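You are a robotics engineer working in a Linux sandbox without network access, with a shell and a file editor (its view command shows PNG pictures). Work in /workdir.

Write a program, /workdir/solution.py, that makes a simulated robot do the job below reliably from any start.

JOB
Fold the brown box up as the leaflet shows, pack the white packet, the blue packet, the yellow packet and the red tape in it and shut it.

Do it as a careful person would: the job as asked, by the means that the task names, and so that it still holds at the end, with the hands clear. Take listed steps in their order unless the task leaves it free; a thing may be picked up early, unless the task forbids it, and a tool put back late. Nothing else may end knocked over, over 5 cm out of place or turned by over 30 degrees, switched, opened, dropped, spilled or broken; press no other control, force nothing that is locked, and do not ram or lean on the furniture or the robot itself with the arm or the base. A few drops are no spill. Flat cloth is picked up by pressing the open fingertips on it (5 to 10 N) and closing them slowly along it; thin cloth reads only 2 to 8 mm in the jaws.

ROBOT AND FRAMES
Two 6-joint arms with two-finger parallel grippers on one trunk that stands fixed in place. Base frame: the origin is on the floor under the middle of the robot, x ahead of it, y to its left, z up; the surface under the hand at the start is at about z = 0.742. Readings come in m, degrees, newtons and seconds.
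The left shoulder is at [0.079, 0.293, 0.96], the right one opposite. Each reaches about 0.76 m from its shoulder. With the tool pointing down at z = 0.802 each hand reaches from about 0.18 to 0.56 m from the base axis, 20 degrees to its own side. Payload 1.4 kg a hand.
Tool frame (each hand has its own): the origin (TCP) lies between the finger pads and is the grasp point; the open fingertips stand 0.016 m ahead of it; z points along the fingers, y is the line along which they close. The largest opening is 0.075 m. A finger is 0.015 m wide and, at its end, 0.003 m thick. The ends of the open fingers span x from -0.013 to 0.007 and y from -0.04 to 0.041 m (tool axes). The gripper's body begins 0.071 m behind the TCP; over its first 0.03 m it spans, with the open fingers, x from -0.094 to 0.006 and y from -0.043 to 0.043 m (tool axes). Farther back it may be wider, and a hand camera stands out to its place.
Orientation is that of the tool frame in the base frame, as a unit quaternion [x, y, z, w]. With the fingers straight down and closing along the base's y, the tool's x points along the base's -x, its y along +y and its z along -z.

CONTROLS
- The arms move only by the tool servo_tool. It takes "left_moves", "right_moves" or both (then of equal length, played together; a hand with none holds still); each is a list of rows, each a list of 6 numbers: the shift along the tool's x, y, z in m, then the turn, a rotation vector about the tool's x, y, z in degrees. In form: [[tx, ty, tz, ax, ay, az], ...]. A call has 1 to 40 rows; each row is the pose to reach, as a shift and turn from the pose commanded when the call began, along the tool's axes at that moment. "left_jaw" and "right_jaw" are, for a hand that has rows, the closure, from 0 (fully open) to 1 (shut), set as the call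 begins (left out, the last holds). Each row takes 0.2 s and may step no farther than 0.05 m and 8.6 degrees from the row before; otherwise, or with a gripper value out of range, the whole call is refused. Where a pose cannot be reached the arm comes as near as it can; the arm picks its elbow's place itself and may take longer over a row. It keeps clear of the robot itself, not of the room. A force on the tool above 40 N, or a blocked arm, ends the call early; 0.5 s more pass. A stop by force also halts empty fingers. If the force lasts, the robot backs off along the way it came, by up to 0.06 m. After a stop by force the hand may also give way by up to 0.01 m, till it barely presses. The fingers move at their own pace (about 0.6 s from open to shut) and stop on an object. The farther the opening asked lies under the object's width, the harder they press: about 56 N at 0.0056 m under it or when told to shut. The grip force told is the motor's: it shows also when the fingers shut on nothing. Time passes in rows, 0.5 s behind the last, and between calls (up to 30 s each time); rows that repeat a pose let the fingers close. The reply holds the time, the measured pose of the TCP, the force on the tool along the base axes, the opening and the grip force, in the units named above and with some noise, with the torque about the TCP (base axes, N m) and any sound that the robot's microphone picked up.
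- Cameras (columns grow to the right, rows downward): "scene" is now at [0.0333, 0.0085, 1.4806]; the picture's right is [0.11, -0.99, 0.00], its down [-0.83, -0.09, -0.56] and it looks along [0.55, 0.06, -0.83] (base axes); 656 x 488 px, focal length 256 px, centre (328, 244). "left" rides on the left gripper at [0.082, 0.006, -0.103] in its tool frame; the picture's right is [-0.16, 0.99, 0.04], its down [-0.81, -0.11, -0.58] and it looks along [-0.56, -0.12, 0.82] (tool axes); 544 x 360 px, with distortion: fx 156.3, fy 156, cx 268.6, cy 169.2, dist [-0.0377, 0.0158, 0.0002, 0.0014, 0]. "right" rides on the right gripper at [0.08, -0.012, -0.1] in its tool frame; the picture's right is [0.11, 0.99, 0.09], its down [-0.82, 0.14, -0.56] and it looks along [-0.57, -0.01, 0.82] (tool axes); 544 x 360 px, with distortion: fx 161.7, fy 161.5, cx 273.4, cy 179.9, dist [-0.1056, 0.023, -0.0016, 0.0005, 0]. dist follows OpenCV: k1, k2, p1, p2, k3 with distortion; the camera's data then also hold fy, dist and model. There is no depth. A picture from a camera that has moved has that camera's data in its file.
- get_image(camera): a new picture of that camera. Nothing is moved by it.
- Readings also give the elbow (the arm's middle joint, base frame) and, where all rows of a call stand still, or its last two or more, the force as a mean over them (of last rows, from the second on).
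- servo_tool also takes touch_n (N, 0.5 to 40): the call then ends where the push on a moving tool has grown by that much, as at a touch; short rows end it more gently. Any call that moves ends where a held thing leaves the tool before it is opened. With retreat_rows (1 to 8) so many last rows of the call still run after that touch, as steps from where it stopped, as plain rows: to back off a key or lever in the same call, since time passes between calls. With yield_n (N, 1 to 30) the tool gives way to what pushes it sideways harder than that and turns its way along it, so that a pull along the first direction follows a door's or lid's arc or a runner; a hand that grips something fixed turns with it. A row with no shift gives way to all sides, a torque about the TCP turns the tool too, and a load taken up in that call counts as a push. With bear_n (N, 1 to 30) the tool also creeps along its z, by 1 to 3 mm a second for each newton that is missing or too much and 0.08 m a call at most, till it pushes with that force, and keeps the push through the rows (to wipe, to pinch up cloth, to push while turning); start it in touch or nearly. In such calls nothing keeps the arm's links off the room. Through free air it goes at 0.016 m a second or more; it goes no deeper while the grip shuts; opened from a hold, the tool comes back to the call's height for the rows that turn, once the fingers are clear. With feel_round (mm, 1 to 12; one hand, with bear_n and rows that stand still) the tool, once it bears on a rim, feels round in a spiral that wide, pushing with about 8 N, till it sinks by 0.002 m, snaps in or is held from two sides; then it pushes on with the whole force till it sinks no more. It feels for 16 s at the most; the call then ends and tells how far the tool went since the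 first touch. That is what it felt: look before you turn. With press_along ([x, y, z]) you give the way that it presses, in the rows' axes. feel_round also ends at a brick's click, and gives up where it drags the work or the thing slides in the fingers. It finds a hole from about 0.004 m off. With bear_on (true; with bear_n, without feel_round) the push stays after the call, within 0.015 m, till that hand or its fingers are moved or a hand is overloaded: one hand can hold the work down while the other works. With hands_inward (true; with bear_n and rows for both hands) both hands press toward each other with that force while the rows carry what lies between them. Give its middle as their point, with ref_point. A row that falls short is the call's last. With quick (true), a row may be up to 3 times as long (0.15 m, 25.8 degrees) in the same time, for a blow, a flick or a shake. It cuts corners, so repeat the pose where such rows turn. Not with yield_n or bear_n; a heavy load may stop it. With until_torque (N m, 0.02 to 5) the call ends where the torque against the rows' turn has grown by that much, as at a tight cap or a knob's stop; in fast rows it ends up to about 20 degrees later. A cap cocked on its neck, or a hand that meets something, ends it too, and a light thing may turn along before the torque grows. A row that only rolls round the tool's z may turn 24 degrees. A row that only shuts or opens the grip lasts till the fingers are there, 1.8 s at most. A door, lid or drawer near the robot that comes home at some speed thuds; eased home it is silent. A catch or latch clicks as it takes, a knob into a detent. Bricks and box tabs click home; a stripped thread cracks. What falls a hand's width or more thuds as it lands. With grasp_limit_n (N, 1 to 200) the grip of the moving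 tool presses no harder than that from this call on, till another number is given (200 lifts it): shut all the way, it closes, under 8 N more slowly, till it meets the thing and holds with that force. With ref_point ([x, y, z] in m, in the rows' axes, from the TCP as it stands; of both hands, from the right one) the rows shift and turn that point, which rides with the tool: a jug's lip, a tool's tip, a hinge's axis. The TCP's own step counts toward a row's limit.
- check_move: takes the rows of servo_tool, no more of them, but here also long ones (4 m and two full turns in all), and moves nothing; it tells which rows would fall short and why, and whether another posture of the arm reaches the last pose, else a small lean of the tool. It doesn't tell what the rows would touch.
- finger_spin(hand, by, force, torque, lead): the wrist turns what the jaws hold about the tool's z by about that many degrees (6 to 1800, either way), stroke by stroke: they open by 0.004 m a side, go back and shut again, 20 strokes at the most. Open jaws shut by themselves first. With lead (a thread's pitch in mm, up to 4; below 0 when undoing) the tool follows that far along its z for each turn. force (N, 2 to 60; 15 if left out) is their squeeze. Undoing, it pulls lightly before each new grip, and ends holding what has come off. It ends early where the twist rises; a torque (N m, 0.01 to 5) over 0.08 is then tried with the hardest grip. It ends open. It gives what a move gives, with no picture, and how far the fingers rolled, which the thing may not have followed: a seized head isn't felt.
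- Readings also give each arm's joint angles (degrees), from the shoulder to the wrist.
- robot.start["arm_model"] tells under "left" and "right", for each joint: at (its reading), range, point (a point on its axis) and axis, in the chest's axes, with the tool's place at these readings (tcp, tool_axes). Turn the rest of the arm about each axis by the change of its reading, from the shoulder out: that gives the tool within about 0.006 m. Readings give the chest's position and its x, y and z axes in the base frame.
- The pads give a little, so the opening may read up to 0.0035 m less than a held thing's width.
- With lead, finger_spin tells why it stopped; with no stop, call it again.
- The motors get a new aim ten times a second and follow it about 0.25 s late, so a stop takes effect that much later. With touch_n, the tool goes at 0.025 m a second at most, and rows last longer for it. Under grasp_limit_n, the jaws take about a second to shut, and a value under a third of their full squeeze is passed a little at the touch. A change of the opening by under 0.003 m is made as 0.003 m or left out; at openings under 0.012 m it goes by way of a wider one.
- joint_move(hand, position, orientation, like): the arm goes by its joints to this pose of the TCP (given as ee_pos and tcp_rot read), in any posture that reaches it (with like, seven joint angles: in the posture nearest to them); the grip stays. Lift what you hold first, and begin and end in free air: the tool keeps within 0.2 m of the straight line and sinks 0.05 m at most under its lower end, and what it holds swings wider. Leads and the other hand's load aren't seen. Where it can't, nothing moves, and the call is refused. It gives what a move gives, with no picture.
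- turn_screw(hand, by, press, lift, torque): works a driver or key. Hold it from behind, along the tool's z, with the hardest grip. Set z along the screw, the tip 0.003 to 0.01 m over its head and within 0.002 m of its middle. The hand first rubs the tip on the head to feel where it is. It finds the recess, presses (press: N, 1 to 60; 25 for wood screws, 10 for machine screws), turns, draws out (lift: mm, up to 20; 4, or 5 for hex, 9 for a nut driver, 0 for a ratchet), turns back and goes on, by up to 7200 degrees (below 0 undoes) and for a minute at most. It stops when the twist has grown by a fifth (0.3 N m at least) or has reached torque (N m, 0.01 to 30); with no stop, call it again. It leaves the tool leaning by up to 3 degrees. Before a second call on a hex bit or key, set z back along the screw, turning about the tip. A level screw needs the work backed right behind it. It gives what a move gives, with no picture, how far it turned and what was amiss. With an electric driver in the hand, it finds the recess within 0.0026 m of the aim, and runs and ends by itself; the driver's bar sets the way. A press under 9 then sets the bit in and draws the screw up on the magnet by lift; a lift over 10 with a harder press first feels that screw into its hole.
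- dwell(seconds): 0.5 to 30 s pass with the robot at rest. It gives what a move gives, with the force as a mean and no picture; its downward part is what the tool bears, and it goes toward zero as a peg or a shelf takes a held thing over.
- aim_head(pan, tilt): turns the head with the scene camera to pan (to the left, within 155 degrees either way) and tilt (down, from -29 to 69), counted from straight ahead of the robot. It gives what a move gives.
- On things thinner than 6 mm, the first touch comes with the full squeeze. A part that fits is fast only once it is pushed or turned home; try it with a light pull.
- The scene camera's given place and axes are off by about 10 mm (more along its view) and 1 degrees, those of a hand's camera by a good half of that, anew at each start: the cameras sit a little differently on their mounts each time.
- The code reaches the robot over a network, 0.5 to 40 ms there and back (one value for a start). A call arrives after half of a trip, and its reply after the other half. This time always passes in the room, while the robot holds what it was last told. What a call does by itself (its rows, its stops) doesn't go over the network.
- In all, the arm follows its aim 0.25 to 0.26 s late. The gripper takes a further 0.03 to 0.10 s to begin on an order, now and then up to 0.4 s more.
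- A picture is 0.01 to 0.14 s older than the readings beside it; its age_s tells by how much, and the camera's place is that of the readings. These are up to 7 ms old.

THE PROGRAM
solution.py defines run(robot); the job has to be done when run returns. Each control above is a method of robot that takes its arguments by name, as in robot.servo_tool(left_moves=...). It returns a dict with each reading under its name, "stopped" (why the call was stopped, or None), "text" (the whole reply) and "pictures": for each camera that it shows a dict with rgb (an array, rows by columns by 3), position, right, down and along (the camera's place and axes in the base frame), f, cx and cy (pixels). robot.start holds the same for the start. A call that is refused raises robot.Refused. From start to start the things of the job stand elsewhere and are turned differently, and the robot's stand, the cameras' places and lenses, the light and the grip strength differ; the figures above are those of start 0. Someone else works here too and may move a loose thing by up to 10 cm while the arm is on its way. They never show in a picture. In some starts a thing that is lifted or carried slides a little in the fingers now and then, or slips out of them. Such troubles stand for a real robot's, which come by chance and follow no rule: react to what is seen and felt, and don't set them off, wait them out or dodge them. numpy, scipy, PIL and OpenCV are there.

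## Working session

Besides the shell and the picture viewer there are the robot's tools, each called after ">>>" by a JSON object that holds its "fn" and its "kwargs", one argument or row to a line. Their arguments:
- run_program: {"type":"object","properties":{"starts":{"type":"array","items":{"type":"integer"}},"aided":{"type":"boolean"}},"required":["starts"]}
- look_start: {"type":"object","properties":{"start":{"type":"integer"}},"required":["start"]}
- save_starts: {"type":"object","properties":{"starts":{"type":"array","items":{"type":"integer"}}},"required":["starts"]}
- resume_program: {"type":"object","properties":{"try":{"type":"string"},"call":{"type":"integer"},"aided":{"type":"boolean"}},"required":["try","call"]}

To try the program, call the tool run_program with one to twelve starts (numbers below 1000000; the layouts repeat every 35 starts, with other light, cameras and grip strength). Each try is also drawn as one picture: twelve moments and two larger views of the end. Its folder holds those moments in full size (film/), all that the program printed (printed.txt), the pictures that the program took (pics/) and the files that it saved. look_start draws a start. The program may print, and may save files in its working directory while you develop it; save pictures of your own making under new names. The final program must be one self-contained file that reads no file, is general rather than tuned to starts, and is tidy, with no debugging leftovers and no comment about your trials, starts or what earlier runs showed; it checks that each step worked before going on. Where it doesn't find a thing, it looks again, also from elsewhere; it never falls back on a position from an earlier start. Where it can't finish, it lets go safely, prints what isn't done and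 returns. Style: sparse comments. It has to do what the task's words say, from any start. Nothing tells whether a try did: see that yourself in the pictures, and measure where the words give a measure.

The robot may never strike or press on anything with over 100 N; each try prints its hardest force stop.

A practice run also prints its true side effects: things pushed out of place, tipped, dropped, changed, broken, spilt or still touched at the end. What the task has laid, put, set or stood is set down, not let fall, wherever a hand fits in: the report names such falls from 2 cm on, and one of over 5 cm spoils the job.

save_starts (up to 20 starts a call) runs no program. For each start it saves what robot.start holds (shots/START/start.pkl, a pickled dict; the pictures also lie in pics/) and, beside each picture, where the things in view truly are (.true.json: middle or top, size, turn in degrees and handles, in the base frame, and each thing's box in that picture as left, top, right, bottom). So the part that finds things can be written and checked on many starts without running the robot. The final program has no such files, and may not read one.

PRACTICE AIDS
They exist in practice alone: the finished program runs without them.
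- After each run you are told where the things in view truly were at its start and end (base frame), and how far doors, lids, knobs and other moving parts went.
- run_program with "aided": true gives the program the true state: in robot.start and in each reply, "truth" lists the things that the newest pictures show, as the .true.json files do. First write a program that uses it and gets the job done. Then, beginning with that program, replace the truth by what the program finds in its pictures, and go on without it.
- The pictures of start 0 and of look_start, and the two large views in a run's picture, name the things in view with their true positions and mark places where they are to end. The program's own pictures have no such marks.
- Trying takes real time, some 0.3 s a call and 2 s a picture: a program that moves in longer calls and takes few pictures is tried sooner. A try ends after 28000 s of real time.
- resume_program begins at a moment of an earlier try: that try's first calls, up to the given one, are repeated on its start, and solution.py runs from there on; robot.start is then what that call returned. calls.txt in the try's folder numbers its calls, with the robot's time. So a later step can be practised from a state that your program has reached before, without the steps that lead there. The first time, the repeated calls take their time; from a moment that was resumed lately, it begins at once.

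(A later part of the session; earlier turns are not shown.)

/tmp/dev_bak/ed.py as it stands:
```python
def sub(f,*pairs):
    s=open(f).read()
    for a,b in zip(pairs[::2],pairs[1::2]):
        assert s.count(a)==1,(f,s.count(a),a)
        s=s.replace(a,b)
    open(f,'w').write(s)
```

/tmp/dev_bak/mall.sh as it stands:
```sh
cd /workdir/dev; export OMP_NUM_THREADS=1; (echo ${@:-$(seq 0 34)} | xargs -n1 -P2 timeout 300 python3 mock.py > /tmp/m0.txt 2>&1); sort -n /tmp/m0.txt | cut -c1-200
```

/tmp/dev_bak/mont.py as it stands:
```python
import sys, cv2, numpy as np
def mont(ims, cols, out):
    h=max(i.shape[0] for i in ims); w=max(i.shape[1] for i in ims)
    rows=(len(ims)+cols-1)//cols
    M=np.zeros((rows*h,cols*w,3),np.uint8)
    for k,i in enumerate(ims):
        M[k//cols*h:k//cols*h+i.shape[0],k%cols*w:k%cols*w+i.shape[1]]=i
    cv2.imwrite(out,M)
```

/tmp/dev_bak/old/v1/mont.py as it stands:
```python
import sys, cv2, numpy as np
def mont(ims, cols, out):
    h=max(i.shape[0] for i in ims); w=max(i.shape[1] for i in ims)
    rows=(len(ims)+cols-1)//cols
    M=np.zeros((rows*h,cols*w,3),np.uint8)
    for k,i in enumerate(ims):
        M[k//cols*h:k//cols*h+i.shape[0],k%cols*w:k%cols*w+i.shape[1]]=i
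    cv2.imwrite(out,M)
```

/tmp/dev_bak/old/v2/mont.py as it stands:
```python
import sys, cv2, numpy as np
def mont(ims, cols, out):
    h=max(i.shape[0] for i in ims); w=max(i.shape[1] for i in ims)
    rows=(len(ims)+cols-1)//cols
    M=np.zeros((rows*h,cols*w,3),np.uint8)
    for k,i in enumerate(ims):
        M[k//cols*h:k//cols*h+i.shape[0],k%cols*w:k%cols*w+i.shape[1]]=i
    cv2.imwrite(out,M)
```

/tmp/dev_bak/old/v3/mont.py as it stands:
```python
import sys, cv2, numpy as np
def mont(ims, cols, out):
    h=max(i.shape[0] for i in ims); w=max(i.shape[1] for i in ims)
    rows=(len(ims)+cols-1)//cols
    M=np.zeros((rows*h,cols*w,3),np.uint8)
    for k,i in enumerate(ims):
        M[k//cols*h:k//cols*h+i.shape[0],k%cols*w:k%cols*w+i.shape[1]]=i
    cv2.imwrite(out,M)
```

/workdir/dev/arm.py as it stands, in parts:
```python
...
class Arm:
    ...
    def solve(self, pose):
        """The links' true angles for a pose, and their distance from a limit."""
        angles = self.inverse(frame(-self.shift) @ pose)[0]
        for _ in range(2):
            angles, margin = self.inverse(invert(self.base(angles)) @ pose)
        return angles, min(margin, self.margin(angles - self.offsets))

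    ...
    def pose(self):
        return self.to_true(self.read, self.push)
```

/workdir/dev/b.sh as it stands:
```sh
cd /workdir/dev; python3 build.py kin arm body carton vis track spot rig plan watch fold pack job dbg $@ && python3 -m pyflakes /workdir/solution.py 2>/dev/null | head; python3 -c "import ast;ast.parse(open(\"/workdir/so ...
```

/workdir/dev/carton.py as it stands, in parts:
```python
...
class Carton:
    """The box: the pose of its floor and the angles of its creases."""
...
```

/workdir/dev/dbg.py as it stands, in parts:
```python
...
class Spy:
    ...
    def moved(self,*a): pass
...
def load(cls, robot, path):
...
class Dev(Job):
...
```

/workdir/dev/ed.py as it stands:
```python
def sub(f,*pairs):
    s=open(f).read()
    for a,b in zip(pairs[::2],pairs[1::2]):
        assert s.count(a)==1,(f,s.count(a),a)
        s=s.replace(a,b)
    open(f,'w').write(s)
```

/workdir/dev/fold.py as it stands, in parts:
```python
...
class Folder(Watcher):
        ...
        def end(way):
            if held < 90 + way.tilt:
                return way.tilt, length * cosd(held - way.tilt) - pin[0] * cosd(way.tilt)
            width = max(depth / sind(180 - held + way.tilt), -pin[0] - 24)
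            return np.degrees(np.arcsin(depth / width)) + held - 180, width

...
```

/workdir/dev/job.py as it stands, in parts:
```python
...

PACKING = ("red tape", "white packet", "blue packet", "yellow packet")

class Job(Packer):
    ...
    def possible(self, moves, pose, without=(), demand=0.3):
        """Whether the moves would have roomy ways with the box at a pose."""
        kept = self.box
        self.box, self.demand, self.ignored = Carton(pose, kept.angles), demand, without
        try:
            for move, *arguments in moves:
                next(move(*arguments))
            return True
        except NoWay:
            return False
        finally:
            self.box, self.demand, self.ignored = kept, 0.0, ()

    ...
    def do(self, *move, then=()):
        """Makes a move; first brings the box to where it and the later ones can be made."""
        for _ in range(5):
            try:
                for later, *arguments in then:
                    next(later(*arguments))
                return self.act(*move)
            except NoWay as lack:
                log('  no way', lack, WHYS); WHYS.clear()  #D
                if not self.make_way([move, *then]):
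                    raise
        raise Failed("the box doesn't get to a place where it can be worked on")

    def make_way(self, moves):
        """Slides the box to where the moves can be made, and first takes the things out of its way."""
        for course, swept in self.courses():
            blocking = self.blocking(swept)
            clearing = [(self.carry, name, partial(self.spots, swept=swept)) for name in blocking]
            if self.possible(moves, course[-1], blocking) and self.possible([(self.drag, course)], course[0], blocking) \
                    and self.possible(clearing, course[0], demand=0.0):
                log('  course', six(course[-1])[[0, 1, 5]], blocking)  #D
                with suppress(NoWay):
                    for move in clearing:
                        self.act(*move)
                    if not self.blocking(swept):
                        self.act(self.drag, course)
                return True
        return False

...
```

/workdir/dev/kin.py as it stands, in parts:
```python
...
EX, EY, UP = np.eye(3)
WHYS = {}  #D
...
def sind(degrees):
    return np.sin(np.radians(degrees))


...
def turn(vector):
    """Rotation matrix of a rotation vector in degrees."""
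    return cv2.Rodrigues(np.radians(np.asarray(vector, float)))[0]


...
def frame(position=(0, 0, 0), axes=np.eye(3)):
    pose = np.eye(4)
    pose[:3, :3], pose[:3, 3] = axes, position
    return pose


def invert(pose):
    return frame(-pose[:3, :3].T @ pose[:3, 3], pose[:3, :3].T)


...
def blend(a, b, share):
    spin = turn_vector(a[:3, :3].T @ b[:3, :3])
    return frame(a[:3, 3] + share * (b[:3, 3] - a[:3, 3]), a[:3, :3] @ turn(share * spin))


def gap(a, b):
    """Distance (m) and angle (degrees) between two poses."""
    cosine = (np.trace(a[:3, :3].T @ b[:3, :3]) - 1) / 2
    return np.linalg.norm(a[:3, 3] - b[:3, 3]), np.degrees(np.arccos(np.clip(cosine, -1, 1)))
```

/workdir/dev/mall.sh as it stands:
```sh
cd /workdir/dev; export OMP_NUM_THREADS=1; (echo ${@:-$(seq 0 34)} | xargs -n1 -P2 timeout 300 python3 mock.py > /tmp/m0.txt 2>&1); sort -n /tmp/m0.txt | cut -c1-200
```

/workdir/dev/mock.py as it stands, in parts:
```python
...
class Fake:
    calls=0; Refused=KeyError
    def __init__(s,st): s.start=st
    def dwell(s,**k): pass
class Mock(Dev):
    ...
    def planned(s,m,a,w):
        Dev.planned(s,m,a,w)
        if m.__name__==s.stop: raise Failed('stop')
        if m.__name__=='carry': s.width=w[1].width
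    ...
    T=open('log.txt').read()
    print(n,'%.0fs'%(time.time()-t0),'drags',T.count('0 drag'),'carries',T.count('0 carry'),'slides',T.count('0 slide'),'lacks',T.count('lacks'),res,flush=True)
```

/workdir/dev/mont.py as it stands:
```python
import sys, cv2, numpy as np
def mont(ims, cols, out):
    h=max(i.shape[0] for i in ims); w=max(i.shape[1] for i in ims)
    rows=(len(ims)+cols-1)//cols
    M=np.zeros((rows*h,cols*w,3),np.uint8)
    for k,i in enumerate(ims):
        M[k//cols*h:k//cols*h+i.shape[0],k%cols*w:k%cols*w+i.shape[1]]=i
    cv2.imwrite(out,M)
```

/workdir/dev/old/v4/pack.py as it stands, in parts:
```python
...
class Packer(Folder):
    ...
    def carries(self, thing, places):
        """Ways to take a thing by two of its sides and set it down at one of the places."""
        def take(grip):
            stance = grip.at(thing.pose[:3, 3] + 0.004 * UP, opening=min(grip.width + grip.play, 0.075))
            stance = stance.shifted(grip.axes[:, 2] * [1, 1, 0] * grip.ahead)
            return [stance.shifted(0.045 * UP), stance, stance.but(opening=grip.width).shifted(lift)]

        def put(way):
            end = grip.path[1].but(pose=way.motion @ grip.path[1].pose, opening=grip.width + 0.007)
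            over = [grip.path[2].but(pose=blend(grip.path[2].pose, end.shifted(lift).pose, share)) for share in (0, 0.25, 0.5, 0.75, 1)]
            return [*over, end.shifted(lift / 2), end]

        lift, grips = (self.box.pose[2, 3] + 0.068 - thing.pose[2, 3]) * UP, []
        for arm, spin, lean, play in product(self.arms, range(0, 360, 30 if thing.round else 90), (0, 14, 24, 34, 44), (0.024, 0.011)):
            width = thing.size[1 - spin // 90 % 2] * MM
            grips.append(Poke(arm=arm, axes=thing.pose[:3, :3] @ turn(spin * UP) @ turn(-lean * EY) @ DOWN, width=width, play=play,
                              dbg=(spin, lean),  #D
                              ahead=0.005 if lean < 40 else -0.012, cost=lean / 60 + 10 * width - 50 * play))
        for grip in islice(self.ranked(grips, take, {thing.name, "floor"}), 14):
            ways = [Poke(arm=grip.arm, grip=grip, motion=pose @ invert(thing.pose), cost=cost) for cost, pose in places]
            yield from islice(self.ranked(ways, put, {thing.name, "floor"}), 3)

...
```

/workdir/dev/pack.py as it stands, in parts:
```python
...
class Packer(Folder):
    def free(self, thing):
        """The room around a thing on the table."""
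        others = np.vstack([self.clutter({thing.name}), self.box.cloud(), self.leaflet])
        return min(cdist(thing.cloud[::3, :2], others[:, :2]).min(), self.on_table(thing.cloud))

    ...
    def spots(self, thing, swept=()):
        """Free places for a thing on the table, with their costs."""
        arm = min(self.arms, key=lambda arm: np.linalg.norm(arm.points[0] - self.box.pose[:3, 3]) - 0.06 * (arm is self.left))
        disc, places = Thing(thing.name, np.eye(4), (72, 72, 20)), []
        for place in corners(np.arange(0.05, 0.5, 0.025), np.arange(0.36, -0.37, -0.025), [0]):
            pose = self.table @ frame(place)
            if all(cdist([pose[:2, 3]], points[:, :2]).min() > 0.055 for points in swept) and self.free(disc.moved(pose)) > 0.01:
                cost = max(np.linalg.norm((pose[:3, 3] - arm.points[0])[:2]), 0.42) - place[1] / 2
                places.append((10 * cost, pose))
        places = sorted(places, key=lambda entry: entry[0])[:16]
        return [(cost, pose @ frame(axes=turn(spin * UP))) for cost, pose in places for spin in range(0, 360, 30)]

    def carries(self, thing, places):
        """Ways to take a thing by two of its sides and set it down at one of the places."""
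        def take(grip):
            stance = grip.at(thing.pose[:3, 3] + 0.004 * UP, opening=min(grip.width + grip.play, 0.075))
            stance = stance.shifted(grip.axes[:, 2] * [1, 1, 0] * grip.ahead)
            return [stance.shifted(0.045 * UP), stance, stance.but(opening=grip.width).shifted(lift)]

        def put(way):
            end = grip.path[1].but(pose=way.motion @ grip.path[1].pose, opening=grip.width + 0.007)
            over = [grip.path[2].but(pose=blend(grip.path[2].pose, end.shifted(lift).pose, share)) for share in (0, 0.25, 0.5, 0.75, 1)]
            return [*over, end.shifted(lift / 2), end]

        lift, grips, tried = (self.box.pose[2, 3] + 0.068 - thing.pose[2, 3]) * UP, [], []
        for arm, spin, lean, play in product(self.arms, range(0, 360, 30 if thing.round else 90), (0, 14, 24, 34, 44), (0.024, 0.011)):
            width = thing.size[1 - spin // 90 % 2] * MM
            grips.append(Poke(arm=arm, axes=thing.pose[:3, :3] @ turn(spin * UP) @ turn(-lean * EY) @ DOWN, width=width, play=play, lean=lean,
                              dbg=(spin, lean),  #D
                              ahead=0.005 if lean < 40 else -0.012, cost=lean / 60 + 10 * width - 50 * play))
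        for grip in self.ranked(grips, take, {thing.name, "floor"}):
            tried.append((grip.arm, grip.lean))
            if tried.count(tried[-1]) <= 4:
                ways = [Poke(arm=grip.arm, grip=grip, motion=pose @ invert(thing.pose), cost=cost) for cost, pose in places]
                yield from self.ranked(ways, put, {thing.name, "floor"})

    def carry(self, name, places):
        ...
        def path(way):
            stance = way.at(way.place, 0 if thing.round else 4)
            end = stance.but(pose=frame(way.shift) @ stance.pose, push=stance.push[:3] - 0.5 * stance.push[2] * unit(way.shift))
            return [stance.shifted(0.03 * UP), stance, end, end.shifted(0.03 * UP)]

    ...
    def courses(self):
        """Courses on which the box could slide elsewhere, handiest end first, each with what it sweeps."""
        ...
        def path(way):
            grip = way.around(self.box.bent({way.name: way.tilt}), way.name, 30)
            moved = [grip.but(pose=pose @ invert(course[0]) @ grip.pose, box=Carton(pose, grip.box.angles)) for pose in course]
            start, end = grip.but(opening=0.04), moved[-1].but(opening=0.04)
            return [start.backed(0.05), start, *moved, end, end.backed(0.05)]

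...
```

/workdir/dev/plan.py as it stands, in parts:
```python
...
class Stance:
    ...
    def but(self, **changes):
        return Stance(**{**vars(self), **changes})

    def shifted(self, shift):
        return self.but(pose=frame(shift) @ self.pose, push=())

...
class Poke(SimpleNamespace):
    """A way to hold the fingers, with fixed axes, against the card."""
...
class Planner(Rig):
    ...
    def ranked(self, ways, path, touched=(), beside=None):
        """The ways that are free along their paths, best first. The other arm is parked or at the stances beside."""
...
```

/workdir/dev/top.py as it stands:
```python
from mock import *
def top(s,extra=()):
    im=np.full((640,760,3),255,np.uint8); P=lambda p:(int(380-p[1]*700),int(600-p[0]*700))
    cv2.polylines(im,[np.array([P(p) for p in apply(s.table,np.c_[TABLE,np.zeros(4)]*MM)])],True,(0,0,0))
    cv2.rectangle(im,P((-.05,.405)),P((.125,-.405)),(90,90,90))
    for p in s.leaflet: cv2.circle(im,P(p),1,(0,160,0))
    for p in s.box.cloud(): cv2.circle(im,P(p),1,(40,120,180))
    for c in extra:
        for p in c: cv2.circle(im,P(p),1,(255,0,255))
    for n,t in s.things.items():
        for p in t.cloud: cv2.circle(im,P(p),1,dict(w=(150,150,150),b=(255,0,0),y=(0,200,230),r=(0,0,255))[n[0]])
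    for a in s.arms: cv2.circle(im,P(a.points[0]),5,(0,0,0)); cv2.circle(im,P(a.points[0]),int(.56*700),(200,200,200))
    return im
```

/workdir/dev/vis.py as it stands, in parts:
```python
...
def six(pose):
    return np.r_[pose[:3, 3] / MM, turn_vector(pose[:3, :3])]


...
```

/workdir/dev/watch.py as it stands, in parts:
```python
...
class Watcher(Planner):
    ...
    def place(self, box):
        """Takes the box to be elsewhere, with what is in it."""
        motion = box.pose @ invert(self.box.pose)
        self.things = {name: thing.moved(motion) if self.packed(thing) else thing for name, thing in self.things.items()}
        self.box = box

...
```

View /workdir/view/a.png

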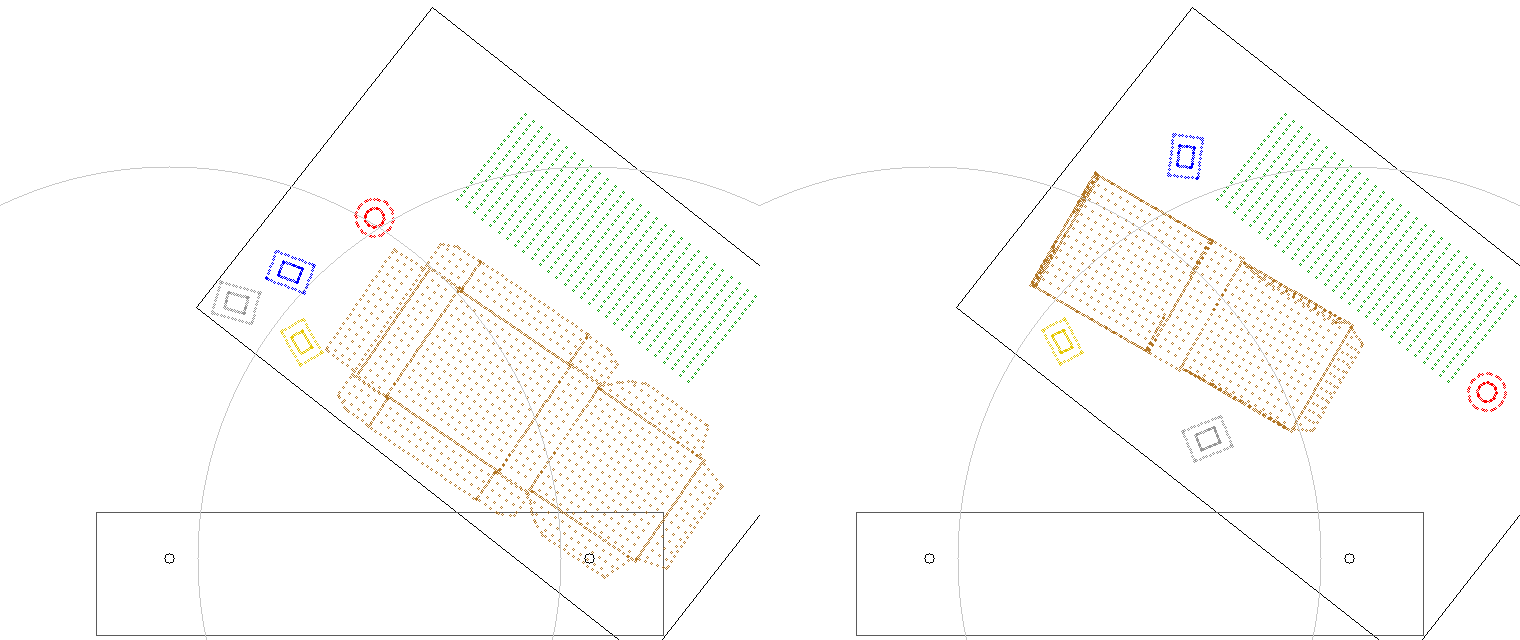

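```bash
cd /workdir/dev; cat > t9.py <<'E'
from top import *
s=load(Mock,None,f'103_start226/813'); s.robot=Fake(None); s.whim=0
for course,swept in s.courses():
    if np.allclose(six(course[-1])[[0,1,5]],[420.4,71.6,165.7],atol=.5): break
t=s.things['yellow packet']
print([tuple(np.round(p[:2,3]*1000)) for c,p in s.spots(t,swept)[::12]].__repr__().replace('np.float64',''))
WHYS.clear(); print(s.possible([(s.carry,t.name,partial(s.spots,swept=swept))],course[0],demand=0.),WHYS)
WHYS.clear(); print(s.possible([(s.carry,t.name,s.slots)],course[0],demand=0.),WHYS)
WHYS.clear(); print(s.possible([(s.raise_back,)],course[0],demand=0.),WHYS)
WHYS.clear(); print(s.possible([(s.shut,)],course[0],demand=0.),WHYS)
E
OMP_NUM_THREADS=1 python3 t9.py; grep -n "def raise_back" fold.py; sed -n '/def raise_back/,$p' fold.py
```

```text
[((164.0), (-140.0)), ((663.0), (8.0)), ((149.0), (-160.0)), ((683.0), (-8.0)), ((168.0), (-175.0)), ((702.0), (-23.0)), ((133.0), (-180.0)), ((188.0), (-191.0)), ((153.0), (-195.0)), ((722.0), (-39.0)), ((118.0), (-199.0)), ((173.0), (-210.0)), ((741.0), (-54.0)), ((137.0), (-215.0)), ((726.0), (-74.0)), ((102.0), (-219.0))]
False {'things1': 17, 'things': 15, 'reach': 3292, 'plate': 8, 'plate4': 210, 'plate3': 390, 'plate2': 297, 'plate1': 259, 'things5': 6, 'plate6': 2}
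True {'things1': 9, 'things': 16, 'reach': 43, 'plate': 4, 'things6': 14}
True {'reach': 207, 'virtual': 8, 'plate': 2, 'leaflet1': 1, 'plate0': 10, 'leaflet0': 6, 'things5': 40, 'things4': 16, 'arm0': 195, 'arm1': 17, 'things2': 78, 'arm2': 13, 'things': 5, 'things1': 121, 'things0': 18, 'table2': 1}
False {'reach': 96, 'things': 4, 'leaflet': 1, 'plate0': 1}
297:    def raise_back(self):
    def raise_back(self):
        """Draws the back wall up by the taut lid, so that its crease gives first, and then pushes both over."""
        def bent(total):
            lid = max(total - 90, min(total / 4, 10))
            return self.box.bent({"back wall": total - lid, "lid": lid, "flap": np.interp(total, (30, 80), (70, 50))})

        def pull(way):
            def grip(bend, force=0.0):
                box = self.box.bent({"back wall": bend, "lid": 0, "flap": self.box.angles["flap"] + 4})
                return way.around(box, "flap", 18).but(push=box.frames["lid"][:3, :3] @ [0, force, force / 4])

            start, end = way.around(self.box, "flap", 18, 24), grip(way.tilt)
            return [start.backed(0.04), start, way.around(self.box, "flap", 18),
                    *(grip(bend, 4) for bend in np.linspace(self.box.angles["back wall"], way.tilt, 7)[1:]),
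                    end, end.but(opening=0.03), end.but(opening=0.03).backed(0.04)]

        def push(way, total):
            reach = np.interp(total, (10, 25, 50, 80), (170, 165, 160, 70))
            return way.against(bent(total), "lid", (way.along, reach), palm=True).but(box=bent(total + 6))

        def shove(way):
            start = push(way, 12).shifted(0.02 * self.box.pose[:3, 1])
            return [start.backed(0.05), start] + [push(way, total) for total in (12, 25, 50, 80, 100, 120)] + [push(way, 50).backed(0.05)]

        pulls = self.straddles("flap", (0, 30, -30), (0, -15, 15, -30, 30), (60, 50, 42), [self.right])
        puller = first(self.ranked(pulls, pull, family("lid")), "the flap")
        shoves = [way for along in (0, 40) for way in self.squared(self.right, (-40, -34), along=along)]
        pusher = first(self.ranked(shoves, shove, family("back wall")), "the lid")
        pin = first(self.pins(puller, list(product((0, 35), (-45, -25, -60))), 16, puller.path[3:-3:2] + pusher.path[-3:-1]), "the box's floor")
        yield puller, pusher, pin

        arm = self.right
        self.park(pin.arm)
        self.travel(arm, puller.path[0])
        self.land(pin.arm, pin.path[0], pin.path[-1])
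        self.go(arm, puller.path[1])
        self.go(arm, puller.path[2], wait=3); self.say('pinch', arm)
        self.go(arm, *puller.path[3:-3], speed=0.05)
        self.dwell(7); self.say('drawn', arm)
        for stance in puller.path[-3:]:
            self.go(arm, stance, wait=1)
        self.box = bent(25)
        self.travel(arm, pusher.path[0])
        self.go(arm, *pusher.path[1:3], speed=0.04); self.say('under', arm)
        self.go(arm, *[push(pusher, total) for total in range(15, 121, 5)])
        self.dwell(7); self.say('held', arm)
        self.go(arm, *[push(pusher, total) for total in range(115, 45, -5)], pusher.path[-1])
        self.box = self.box.bent({"back wall": 42, "lid": 13})
        self.leave(pin.arm, pin.path[0])
        self.park(arm)
        self.watch({"back wall": 42, "lid": 13, "flap": 55})

    def shut(self):
        """One hand pushes the lid over; the other is first a stop before the box, then tucks the flap in."""
        def bent(total, flap=55):
            wall = np.interp(total, (0, 64, 125), (0, 45, 90))
            return self.box.bent({"back wall": wall, "lid": total - wall, "flap": flap})

        def push(way, total, force=0.0):
            reach = np.interp(total, (50, 80, 150), (160, 66, 60)) if total < 150 else 52 / sind(total - 90)
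            stance = way.against(bent(total), "lid", (way.along, reach), force, True, 0.075 if total < 153 else 0.066)
            return stance if total < 140 else stance.but(push=-force * UP)

        def tuck(way, total, flap):
            box, upward = bent(total, flap), way.axes[:, 1] * np.sign(way.axes[2, 1])
            return Stance(frame(apply(box.frames["flap"], [way.along * MM, 0.361, -0.0015]) + upward * 0.0375, way.axes), 0.075, box=box)

        def pushes(way):
            return [push(way, start).backed(0.05), *(push(way, total, 2) for total in (start, 80, 110, 140, 167)),
                    push(way, 180, 12), push(way, 180).backed(0.05)]

        def stops(way):
            stance = way.at(apply(self.box.pose, [way.along * MM, -0.102, -0.002]), 8).but(box=bent(140))
            aside = stance.backed(0.07).shifted(0.04 * (UP - self.box.pose[:3, 1]))
            return [stance.backed(0.07), stance, aside.but(opening=0.075, box=bent(160, 45))]

        def tucks(way):
            return [tuck(way, 152, 50).backed(0.045), tuck(way, 154, 55), tuck(way, 159, 92), tuck(way, 167.5, 101)]

        now = self.box.angles["back wall"] + self.box.angles["lid"]
        start = 40 if now < 92 else 80
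        touched = set(SIZES) | family("back wall")
        lid, stop, flap = first(((lid, stop, flap) for along in (0, 25)
                                 for lid in self.ranked(self.squared(self.right, (-36,), (0, 8, -8), along=along), pushes, touched)
                                 for flap in islice(self.ranked(self.squared(self.left, (25, 32, 40), (0, 10, -10), along=along), tucks, touched | FRONT, lid.path[4:6]), 1)
                                 for stop in self.ranked(self.squared(self.left, (35, 42, 28), along=along), stops, touched | FRONT | {"floor"}, lid.path[4:5])),
                                "the lid")
        yield lid, stop, flap

        def both(upper, lower, angle, press=0.0):
            force = np.clip(self.left.push + 0.8 * self.left.lack(), -np.r_[5, 5, 2, 0, 0, 0], np.r_[5, 5, 1, 0, 0, 0])
            upper, lower = push(lid, upper, press), tuck(flap, lower, angle)
            paths = {self.right: [(upper.pose, upper.push - force * [1, 1, 0, 0, 0, 0])], self.left: [(lower.pose, force)]}
            stopped = self.move(paths, speed=0.03, wait=1)["stopped"]; self.say('both', self.left)
            return not stopped and gap(self.left.pose, lower.pose)[0] < 0.011

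        def tuck_in(rest):
            """The fingertip bends the flap past the front wall and, by its friction, draws it down behind it."""
            self.travel(self.left, tuck(flap, 152, rest - 6).backed(0.045))
            self.go(self.left, tuck(flap, 152, rest - 6), tuck(flap, 154, rest))
            press = np.interp(rest, (60, 80), (1, 4))
            steps = [(154, 159, angle) for angle in (*np.arange(rest + 3, 90, 6), 92)] + [(156, 161, 97), (158, 162, 101), (159, 163, 104), (159, 163, 106)]
            done = all(both(*step) for step in steps + [(total - 3, total, 107, press) for total in (165, 166.5, 167.5)] + [(169, 168, 107, 5)])
            away = Stance(self.left.pose, 0.075).shifted(0.006 * UP - 0.01 * self.box.pose[:3, 1])
            self.go(self.left, away, away.backed(0.05), speed=0.04); self.say('away', self.left)
            return done

        self.park(self.right)
        if now < 132:
            self.land(self.left, *stop.path[:2])
        else:
            self.travel(self.left, stop.path[2])
        self.travel(self.right, lid.path[0])
        self.go(self.right, *[push(lid, total, np.interp(total, (78, 135), (0, 2))) for total in np.linspace(start, 140, 20)], speed=0.06); self.say('round', self.right)
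        if now < 132:
            self.leave(self.left, stop.path[0])
            self.go(self.left, stop.path[2])
        self.watch({"lid": max(45, now - 89), "flap": self.box.angles["flap"]}, True, {"back wall": 89})
        self.go(self.right, *[push(lid, total, 3) for total in (140, 146, 152)], speed=0.04)
        self.go(self.right, push(lid, 156, 3), speed=0.04, wait=2); self.say('lid', self.right)
        self.watch({"lid": 68, "flap": self.box.angles["flap"]}, True, {"back wall": 90})
        if self.box.angles["lid"] > 58 and tuck_in(self.box.angles["flap"]):
            self.go(self.right, *[push(lid, total, 5) for total in (174, 177, 180)], push(lid, 180, 12), speed=0.03, wait=10); self.say('press', self.right)
            self.go(self.right, push(lid, 180), push(lid, 180).shifted(0.004 * (UP + self.box.pose[:3, 1])), lid.path[-1], speed=0.02)
            self.box = bent(180, 87)
        else:
            self.park(self.left)
            self.go(self.right, *[push(lid, total) for total in range(155, 75, -10)], push(lid, 80).backed(0.05))
            self.box = self.box.bent({"back wall": 54, "lid": 44, "flap": 60})
        self.watch({name: self.box.angles[name] for name in COVER}, still=True)
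        self.park(self.right)
        self.watch({name: self.box.angles[name] for name in COVER})

    def press_lid(self):
        """Presses the lid down on the walls."""
        def path(way):
            stance = way.at(way.place, 14)
            return [stance.shifted(0.06 * UP), stance]

        way = first(self.ranked(self.pokes(apply(self.box.pose, [0, -0.06, 0.053])), path, {*PANELS, *SIZES}), "the lid")
        yield way

        self.park(self.other(way.arm))
        self.land(way.arm, *way.path); self.say('pressed', way.arm)
        self.dwell(4)
        self.leave(way.arm, way.path[0])
        self.watch({name: self.box.angles[name] for name in COVER})
```

```bash
cd /workdir/dev; cat > e_.py <<'E'
from ed import sub
sub('pack.py','''        """Free places for a thing on the table, with their costs."""
        arm = min(self.arms, key=lambda arm: np.linalg.norm(arm.points[0] - self.box.pose[:3, 3]) - 0.06 * (arm is self.left))
''','''        """Free places for a thing on the table, some within either arm's reach, with their costs."""
        def reach(arm, pose):
            return np.linalg.norm((pose[:3, 3] - arm.points[0])[:2])

        packer = min(self.arms, key=lambda arm: reach(arm, self.box.pose) - 0.06 * (arm is self.left))
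''','''            if all(cdist([pose[:2, 3]], points[:, :2]).min() > 0.055 for points in swept) and self.free(disc.moved(pose)) > 0.01:
                cost = max(np.linalg.norm((pose[:3, 3] - arm.points[0])[:2]), 0.42) - place[1] / 2
                places.append((10 * cost, pose))
        places = sorted(places, key=lambda entry: entry[0])[:16]
        return [(cost, pose @ frame(axes=turn(spin * UP))) for cost, pose in places for spin in range(0, 360, 30)]
''','''            clear = pose[0, 3] > 0.21 and all(cdist([pose[:2, 3]], points[:, :2]).min() > 0.055 for points in swept)
            if clear and self.free(disc.moved(pose)) > 0.01:
                places.append((10 * max(reach(packer, pose), 0.42) - 5 * place[1], pose))
        places.sort(key=lambda entry: entry[0])
        chosen = {k for arm in self.arms for k in [k for k, (_, pose) in enumerate(places) if reach(arm, pose) < 0.6][:12]}
        return [(places[k][0], places[k][1] @ frame(axes=turn(spin * UP))) for k in chosen for spin in range(0, 360, 30)]
''')
sub('job.py','''        """Makes a move; first brings the box to where it and the later ones can be made."""
        for _ in range(5):''','''        """Makes a move; first brings the box to where it, and if possible the later ones, can be made."""
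        for _ in range(8):''','''                if not self.make_way([move, *then]):
                    raise
''','''                if not any(self.make_way([move, *then], demand) for demand in (0.3, 0.05)):
                    if not then:
                        raise
                    then = ()
''','def make_way(self, moves):','def make_way(self, moves, demand=0.3):',
'''            if self.possible(moves, course[-1], blocking) and self.possible([(self.drag, course)], course[0], blocking) \\
''','''            if self.possible(moves, course[-1], blocking, demand) and self.possible([(self.drag, course)], course[0], blocking, demand) \\
''')
E
python3 e_.py; sed -i 's/timeout 300/timeout 900/' mall.sh; bash mall.sh 16 33 51 68 86 103 121 138
```

```text
Still running in the background as job /tmp/bash_jobs.1000/2e015ffbd7ed (pid 18454).
```

```bash
cd /workdir/dev; cat build.py; cat x2.py; cat aided.py | head -20; grep -n "log(\|say(\|dbg\|WHYS" kin.py arm.py body.py carton.py vis.py track.py spot.py rig.py plan.py watch.py fold.py pack.py job.py | grep -v "#D" | grep -v "; self.say([^;]*)$" | cut -c1-200; cat /tmp/m0.txt | cut -c1-200
```

```text
import sys,re
out=[]
for f in sys.argv[1:]:
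    t=open(f'/workdir/dev/{f}.py').read()
    t=re.sub(r'(?m)^from \w+ import \*\n','',t)
    out.append(t.strip('\n'))
open('/workdir/solution.py','w').write('\n\n\n'.join(out)+'\n')
from aided import *
def run(robot):
    rig=Dev(Spy(robot)); rig.quiet=QUIET
    guarded(rig,rig.work)
from dbg import *
QUIET=('tilt','press','close','start','squeeze','stand','pinched','dragged','break','over','lift')
def guarded(rig,f):
    try: f()
    except Exception as e: rig.ended(e)
    else: log('DONE',rig.robot.calls,rig.robot.time)
    save(rig)
def resumed(robot,cls=Dev):
    name=open('/workdir/dev/resume.txt').read().split()
    for n in name:
        rig=load(cls,robot,n); rig.quiet=(); rig.snaps=()
        if all(np.linalg.norm((a.read@invert(TIP))[:3,3]-robot.start[a.name+'_ee_pos'])<.0015 for a in rig.arms) and n.split('/')[0][3:]==os.path.basename(os.getcwd())[3:] or len(name)==1: return rig
track.py:80:    return -np.diff(np.log(rgb + 6), axis=-1)
track.py:111:        logs = cv2.GaussianBlur(np.log(rgb + 15), (0, 0), 0.8)
spot.py:27:        colours = np.float32(np.dstack([chroma(view.rgb) - evidence.tint[0], np.log(view.rgb.sum(2) + 18)]) / COLOUR_STEPS)
watch.py:52:        leaflet, score = seek(view, 5 * np.log(view.rgb.min(2) + 10), LEAFLET, near, (150, 280, 39), STAND)
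watch.py:53:        table, _ = seek(view, 3 * np.log(view.rgb.sum(2) + 30), TABLE, leaflet @ frame([-0.355, 0, 0]), (30, 30, 3))
16 449s drags 9 carries 11 slides 0 lacks 3 ok
```

```bash
cd /workdir/dev; cat > final.py <<'E'
import re,sys,ast
out=[]
for f in 'kin arm body carton vis track spot rig plan watch fold pack job'.split():
    t=open(f'/workdir/dev/{f}.py').read()
    t=re.sub(r'(?m)^from \w+ import \*\n','',t)
    t=re.sub(r'(?m)^.*  #D\n','',t)
    t=re.sub(r'(?m)^( *).*  #D (.*)$',r'\1\2',t)
    t=re.sub(r'(?m); self\.say\(.*\)$','',t)
    out.append(t.strip('\n'))
t='\n\n\n'.join(out)+'\n'
ast.parse(t)
assert not re.search(r'(?<!np\.)\blog\(|say\(|dbg|WHYS|\.why\b|#D',t)
open(sys.argv[1] if sys.argv[1:] else '/workdir/solution.py','w').write(t)
print(t.count('\n'),'lines')
E
python3 final.py /tmp/final.py; python3 -m pyflakes /tmp/final.py; cat /tmp/m0.txt | cut -c1-200; pgrep -af mock.py
```

```text
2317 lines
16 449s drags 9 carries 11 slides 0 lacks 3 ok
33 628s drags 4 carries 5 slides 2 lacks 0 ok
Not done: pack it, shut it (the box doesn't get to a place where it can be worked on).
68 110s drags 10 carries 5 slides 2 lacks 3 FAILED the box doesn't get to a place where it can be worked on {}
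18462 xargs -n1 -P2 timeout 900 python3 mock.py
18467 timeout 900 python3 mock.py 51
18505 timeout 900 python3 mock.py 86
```

```bash
cd /workdir/dev; tail -32 /tmp/mock/68/log.txt | cut -c1-170; echo; cut -c1-110 /tmp/mock/16/log.txt | grep -v "no way"
```

```text
  travel lacks -0.1 25 4 right [0.3 6.8]
0 carry red tape slots l()0.5 l(90,34,34)0.1
0 slide blue packet l(55,90,0)1.0
0 slide blue packet l(45,-90,0)0.6
0 carry blue packet slots l()0.4 l(90,44,44)0.0
  no way no hand gets at the yellow packet {'reach': 222, 'things0': 23, 'things1': 9, 'things2': 1}
  course [376.9   0.  172. ] []
0 drag  l(0,180,-15,90)1.0 [376.9   0.  172. ]
  no way no hand gets at the yellow packet {'reach': 90, 'leaflet': 2, 'things0': 2, 'things1': 2, 'things6': 16}
  course [411.5  10.2 156. ] []
0 drag  r(40,180,0,90)0.6 [411.5  10.2 156. ]
  no way no hand gets at the yellow packet {'reach': 106, 'leaflet': 2, 'things': 2, 'things1': 10, 'things6': 24}
  course [388.3 -48.7 148. ] []
0 drag  l(0,180,-15,90)1.0 [388.3 -48.7 148. ]
  travel lacks 0.7 13 4 right [3.5 6.8]
  no way no hand gets at the yellow packet {'reach': 90, 'leaflet': 2, 'things1': 4, 'things6': 16}
  course [396.2  23.  164. ] []
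0 drag  l(0,180,-15,90)1.0 [396.2  23.  164. ]
  no way no hand gets at the yellow packet {'reach': 90, 'leaflet': 2, 'things1': 4, 'things6': 16}
  course [415.4  46.  156. ] []
0 drag  r(-40,0,0,90)0.8 [415.4  46.  156. ]
  no way no hand gets at the yellow packet {'reach': 106, 'things': 4, 'things1': 10, 'things6': 24}
  course [376.9   0.  172. ] []
0 drag  l(0,180,-15,90)1.0 [376.9   0.  172. ]
  no way no hand gets at the yellow packet {'reach': 90, 'leaflet': 2, 'things0': 2, 'things1': 2, 'things6': 16}
  course [411.5  10.2 156. ] []
0 drag  r(40,180,0,90)0.6 [411.5  10.2 156. ]
  no way no hand gets at the yellow packet {'reach': 106, 'leaflet': 2, 'things': 2, 'things1': 10, 'things6': 24}
  course [388.3 -48.7 148. ] []
0 drag  l(0,180,-15,90)1.0 [388.3 -48.7 148. ]
  travel lacks 1.3 13 4 right [3.5 6.8]
END 0 Failed("the box doesn't get to a place where it can be worked on") {} [('work', 182), ('pack', 152), ('pack_one', 163), ('do', 51)]

0 stroke left side 150 r(0,180,0,30)1.0
0 stroke left side 150 r(0,180,0,30)1.0
0 stroke left side 150 r(0,180,0,30)1.0
0 lay_over left side 150 r(0,180,0,28)1.0
0 stroke right side 150 r(50,0,12,30)0.8
0 stroke right side 150 r(50,0,12,30)1.0
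0 stroke right side 150 r(22,0,12,30)0.8
0 lay_over right side 150 r(0,0,12,28)1.0
0 fold_ear left front ear 150 l(30,45,0)1.0 r(0,45,0)1.0
0 fold_ear right front ear 150 l(15,90,0)0.9 r(0,45,0)1.0
0 fold_ear left back ear 150 r(15,-90,0)0.9 l(15,0,0)1.0
  course [423.7 -47.1 134. ] ['blue packet', 'red tape']
0 carry blue packet  r()1.0 r(180,34,34)1.0
0 carry red tape  r()1.0 r(30,34,34)1.0
0 drag  r(0,180,0,90)1.0 [423.7 -47.1 134. ]
0 fold_ear right back ear 150 r(0,45,0)1.0 l(15,0,0)1.0
0 stroke inner wall 50 l(-22,0,-12,30)1.0
  course [405.2 -70.8 134. ] []
0 drag  r(0,180,0,90)1.0 [405.2 -70.8 134. ]
0 raise_front l(-50,0,-24,-36)1.0 r(15,-45,0)1.0
0 crease_top l(-26,0,-28,5)0.1
  course [386.7 -94.4 134. ] []
0 drag  r(0,180,0,90)1.0 [386.7 -94.4 134. ]
0 roll_front l(-45,0,-24,-46)1.0 r(15,-90,0)0.5
0 lock_front 0 r(-5,0,-90)1.0
0 mend_front r(0,0,0,0)1.0
0 lock_front -45 r(-5,0,-90)0.9
0 lock_front 45 l(-5,0,90)1.0
0 drag  r(0,180,0,90)1.0 [423.7 -47.1 134. ]
0 stroke left wing 165 r(-30,180,0,22)1.0
0 stroke left wing 165 r(0,180,-12,30)1.0
0 stroke left wing 165 r(-30,180,-12,30)1.0
0 stroke left wing 165 r(-30,180,-12,26)1.0
0 stroke left wing 165 r(-30,180,-12,26)1.0
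  course [492.1 -24.5 142. ] ['blue packet', 'red tape']
0 carry blue packet  r()0.9 r(270,0,0)0.8
0 carry red tape  r()1.0 r(30,0,0)1.0
0 drag  l(0,0,0,90)1.0 [492.1 -24.5 142. ]
0 stroke right wing 165 r(30,0,0,30)0.4
0 stroke right wing 165 r(30,0,0,30)1.0
0 stroke right wing 165 r(15,0,0,30)1.0
0 stroke right wing 165 r(15,0,0,30)1.0
0 stroke right wing 165 r(0,0,0,30)1.0
0 stroke flap 97 r(-22,180,0,18)0.1
0 stroke flap 97 r(36,180,-12,30)0.5
0 stroke flap 97 r(0,180,0,22)0.7
  course [381.8  61.7 166. ] ['blue packet', 'yellow packet']
0 carry blue packet  r()0.7 r(270,0,0)0.9
0 carry yellow packet  r()1.0 r(0,14,14)1.0
  travel lacks 0.3 15 2 right [0.7 2.9]
0 drag  l(0,180,0,90)1.0 [381.8  61.7 166. ]
0 raise_back r(0,180,0,42)0.5 r(-34,0,180,0)0.5 l(15,-45,-35)0.6
0 carry red tape slots r()0.6 r(150,14,14)1.0
  travel lacks -0.0 2 2 right [2.9 6.8]
0 carry white packet slots l()0.9 l(180,0,0)1.0
0 carry blue packet spots r()0.1 r(270,0,0)0.7
  travel lacks 0.1 12 4 right [6.8 0.9]
0 carry blue packet slots r()0.6 r(90,24,24)1.0
  course [426.4 -11.2 118. ] []
0 drag  r(-40,0,0,90)0.8 [426.4 -11.2 118. ]
  course [379.1  25.8 118. ] []
0 drag  l(0,0,0,90)1.0 [379.1  25.8 118. ]
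0 carry yellow packet slots r()0.2 r(180,0,0)0.3
  course [410.6   1.1 166. ] []
0 drag  l(0,180,0,90)0.7 [410.6   1.1 166. ]
0 shut r(-36,8,180,0)0.7 l(35,0,180,0)1.0 l(25,0,180,0)1.0
```

```bash
cd /workdir/dev; cat /tmp/m0.txt | cut -c1-200; kill -- -$(cat /tmp/bash_jobs.1000/2e015ffbd7ed/pid); pkill -f mock.py; cat > e_.py <<'E'
from ed import sub
sub('job.py','''        kept = self.box
        self.box, self.demand, self.ignored = Carton(pose, kept.angles), demand, without
''','''        kept, self.demand, self.ignored = (self.box, self.things), demand, without
        self.place(Carton(pose, self.box.angles))
''','''            self.box, self.demand, self.ignored = kept, 0.0, ()''','''            (self.box, self.things), self.demand, self.ignored = kept, 0.0, ()''')
sub('mock.py','''        Dev.planned(s,m,a,w)
''','''        s.robot.calls+=1; Dev.planned(s,m,a,w)
''','calls=0; Refused=KeyError','calls=0; Refused=KeyError; known={}',"T.count('0 drag')","T.count(' drag')","T.count('0 carry')","T.count(' carry')","T.count('0 slide')","T.count(' slide')")
E
python3 e_.py; tail -5 /tmp/mock/51/log.txt | cut -c1-200;  tail -5 /tmp/mock/86/log.txt | cut -c1-200; OMP_NUM_THREADS=1 timeout 500 python3 mock.py 68 | cut -c1-300; tail -8 /tmp/mock/68/log.txt | cut -c1-200
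```

```text
16 449s drags 9 carries 11 slides 0 lacks 3 ok
33 628s drags 4 carries 5 slides 2 lacks 0 ok
Not done: pack it, shut it (the box doesn't get to a place where it can be worked on).
68 110s drags 10 carries 5 slides 2 lacks 3 FAILED the box doesn't get to a place where it can be worked on {}
0 raise_back r(0,180,0,42)0.3 r(-34,0,180,0)0.5 l(30,0,-20)0.5
0 carry white packet slots l()1.0 l(0,0,0)1.0
0 slide blue packet l(45,0,0)0.0
0 carry blue packet slots r()1.0 r(180,24,24)1.0
  no way no hand gets at the red tape {'reach': 6189, 'plate1': 315, 'leaflet1': 25, 'plate': 96, 'plate0': 78, 'things2': 1244, 'leaflet': 3, 'things0': 148, 'leaflet0': 22, 'plate2': 214, 'things3':
0 stroke right wing 165 r(15,0,12,30)1.0
0 stroke right wing 165 r(30,0,0,30)1.0
0 stroke right wing 165 r(30,0,0,30)1.0
0 stroke right wing 165 r(15,0,0,30)1.0
0 stroke flap 97 r(-22,180,0,18)0.1
68 98s drags 4 carries 6 slides 2 lacks 1 ok
  no way no hand gets at the yellow packet {'reach': 222, 'things0': 23, 'things1': 9, 'things2': 1}
  course [392.2 -12.8 132. ] []
44 drag  l(0,180,-15,90)1.0 [392.2 -12.8 132. ]
45 carry yellow packet slots r()0.9 r(180,34,34)0.7
  no way no hand gets at the lid {'virtual': 8, 'reach': 4}
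  course [407.5 -25.7 164. ] []
46 drag  r(0,0,0,90)0.7 [407.5 -25.7 164. ]
47 shut r(-36,8,180,0)0.8 l(35,0,180,0)1.0 l(25,10,180,0)1.0
```

```bash
cd /workdir/dev; cat > e_.py <<'E'
from ed import sub
sub('pack.py','''            over = [grip.path[2].but(pose=blend(grip.path[2].pose, end.shifted(lift).pose, share)) for share in (0, 0.25, 0.5, 0.75, 1)]
''','''            aside = np.cross(UP, (end.pose - grip.path[1].pose)[:3, 3]) * way.bow
            over = [grip.path[2].but(pose=frame(aside * sind(180 * share)) @ blend(grip.path[2].pose, end.shifted(lift).pose, share))
                    for share in np.linspace(0, 1, 5 + 4 * bool(way.bow))]
''','''        lift, grips, tried = (self.box.pose[2, 3] + 0.068 - thing.pose[2, 3]) * UP, [], []
''','''        lift, grips = (self.box.pose[2, 3] + 0.068 - thing.pose[2, 3]) * UP, []
''','''        for grip in self.ranked(grips, take, {thing.name, "floor"}):
            tried.append((grip.arm, grip.lean))
            if tried.count(tried[-1]) <= 4:
                ways = [Poke(arm=grip.arm, grip=grip, motion=pose @ invert(thing.pose), cost=cost) for cost, pose in places]
                yield from self.ranked(ways, put, {thing.name, "floor"})
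''','''        cheap = min((cost for cost, _ in places), default=0) + 0.5
        ends = [(cost + 2 * abs(bow), pose, bow) for cost, pose in places for bow in (0, -0.3, 0.3) if not bow or gap(pose, thing.pose)[0] > 0.25]
        for tier in ([end for end in ends if end[0] < cheap], [end for end in ends if end[0] >= cheap]):
            tried = []
            for grip in self.ranked(grips, take, {thing.name, "floor"}):
                tried.append((grip.arm, grip.lean))
                if tried.count(tried[-1]) <= 4:
                    ways = [Poke(arm=grip.arm, grip=grip, motion=pose @ invert(thing.pose), cost=cost, bow=bow) for cost, pose, bow in tier]
                    yield from self.ranked([way for way in ways if way.arm.solve(way.motion @ grip.path[1].pose)[1] > 1], put, {thing.name, "floor"})
''')
E
python3 e_.py; timeout 570 bash mall.sh 51 39 43 46 50 53 55 58
```

```text
Not done: pack it, shut it (no hand gets at the blue packet).
39 98s drags 2 carries 4 slides 0 lacks 0 ok
43 19s drags 2 carries 4 slides 0 lacks 0 ok
46 31s drags 2 carries 5 slides 0 lacks 0 ok
50 21s drags 2 carries 4 slides 0 lacks 0 ok
51 468s drags 5 carries 7 slides 0 lacks 1 FAILED no hand gets at the blue packet {'reach': 83448, 'plate0': 46310, 'things0': 40580, 'plate1': 3850, 'things1': 1492}
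53 19s drags 1 carries 4 slides 0 lacks 0 ok
55 22s drags 1 carries 4 slides 0 lacks 0 ok
58 23s drags 1 carries 4 slides 0 lacks 0 ok
```

```bash
cd /workdir/dev; cut -c1-130 /tmp/mock/51/log.txt | grep -v "no way\|stroke\|lock_\|mend" | tail -24; cat > t9.py <<'E'
from top import *
from mont import mont
import glob
n=sys.argv[1]; os.system(f'rm -rf ../runs/m; mkdir ../runs/m; cp -r /tmp/mock/{n}/st ../runs/m/')
last=max(int(os.path.basename(f)[:-4]) for f in glob.glob('../runs/m/st/*.pkl'))
mont([top(load(Mock,None,f'm/{k}')) for k in (sys.argv[2],last)],2,'../view/a.png')
E
rm ../view/a.png; python3 t9.py 51 22
```

```text
  course [425.3 -42.5 135.3] ['blue packet', 'red tape']
12 carry blue packet  r()1.0 r(180,34,34)1.0
13 carry red tape  r()1.0 r(330,34,34)1.0
14 drag  r(40,180,0,90)1.0 [425.3 -42.5 135.3]
15 fold_ear right back ear 150 r(0,45,0)1.0 l(15,0,0)1.0
  course [407.4 -66.6 135.3] []
17 drag  l(0,0,0,90)1.0 [407.4 -66.6 135.3]
18 raise_front l(-50,0,-24,-36)1.0 r(15,-45,0)1.0
19 crease_top l(0,0,-28,5)0.5
  course [409.3 -30.6 151.3] ['yellow packet']
20 carry yellow packet  r()1.0 r(0,14,14)1.0
21 drag  l(0,0,0,90)1.0 [409.3 -30.6 151.3]
  travel lacks 0.3 10 4 right [1.4 6.8]
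22 roll_front l(-25,0,-12,-46)1.0 r(15,-90,0)0.4
  course [477.3  -6.4 151.3] ['blue packet', 'red tape']
32 carry blue packet  l()0.1 l(180,44,44)0.0
33 carry red tape  r()1.0 r(0,24,24)1.0
34 drag  l(0,0,0,90)1.0 [477.3  -6.4 151.3]
  course [429.2  29.5 159.3] []
43 drag  l(0,0,0,90)1.0 [429.2  29.5 159.3]
44 raise_back r(0,180,0,42)0.3 r(-34,0,180,0)0.5 l(30,0,-20)0.5
45 carry red tape slots r()0.3 r(60,34,34)1.0
46 carry white packet slots l()1.0 l(0,0,0)1.0
END 46 NoWay('no hand gets at the blue packet') {'reach': 83448, 'plate0': 46310, 'things0': 40580, 'plate1': 3850, 'things1': 149
```

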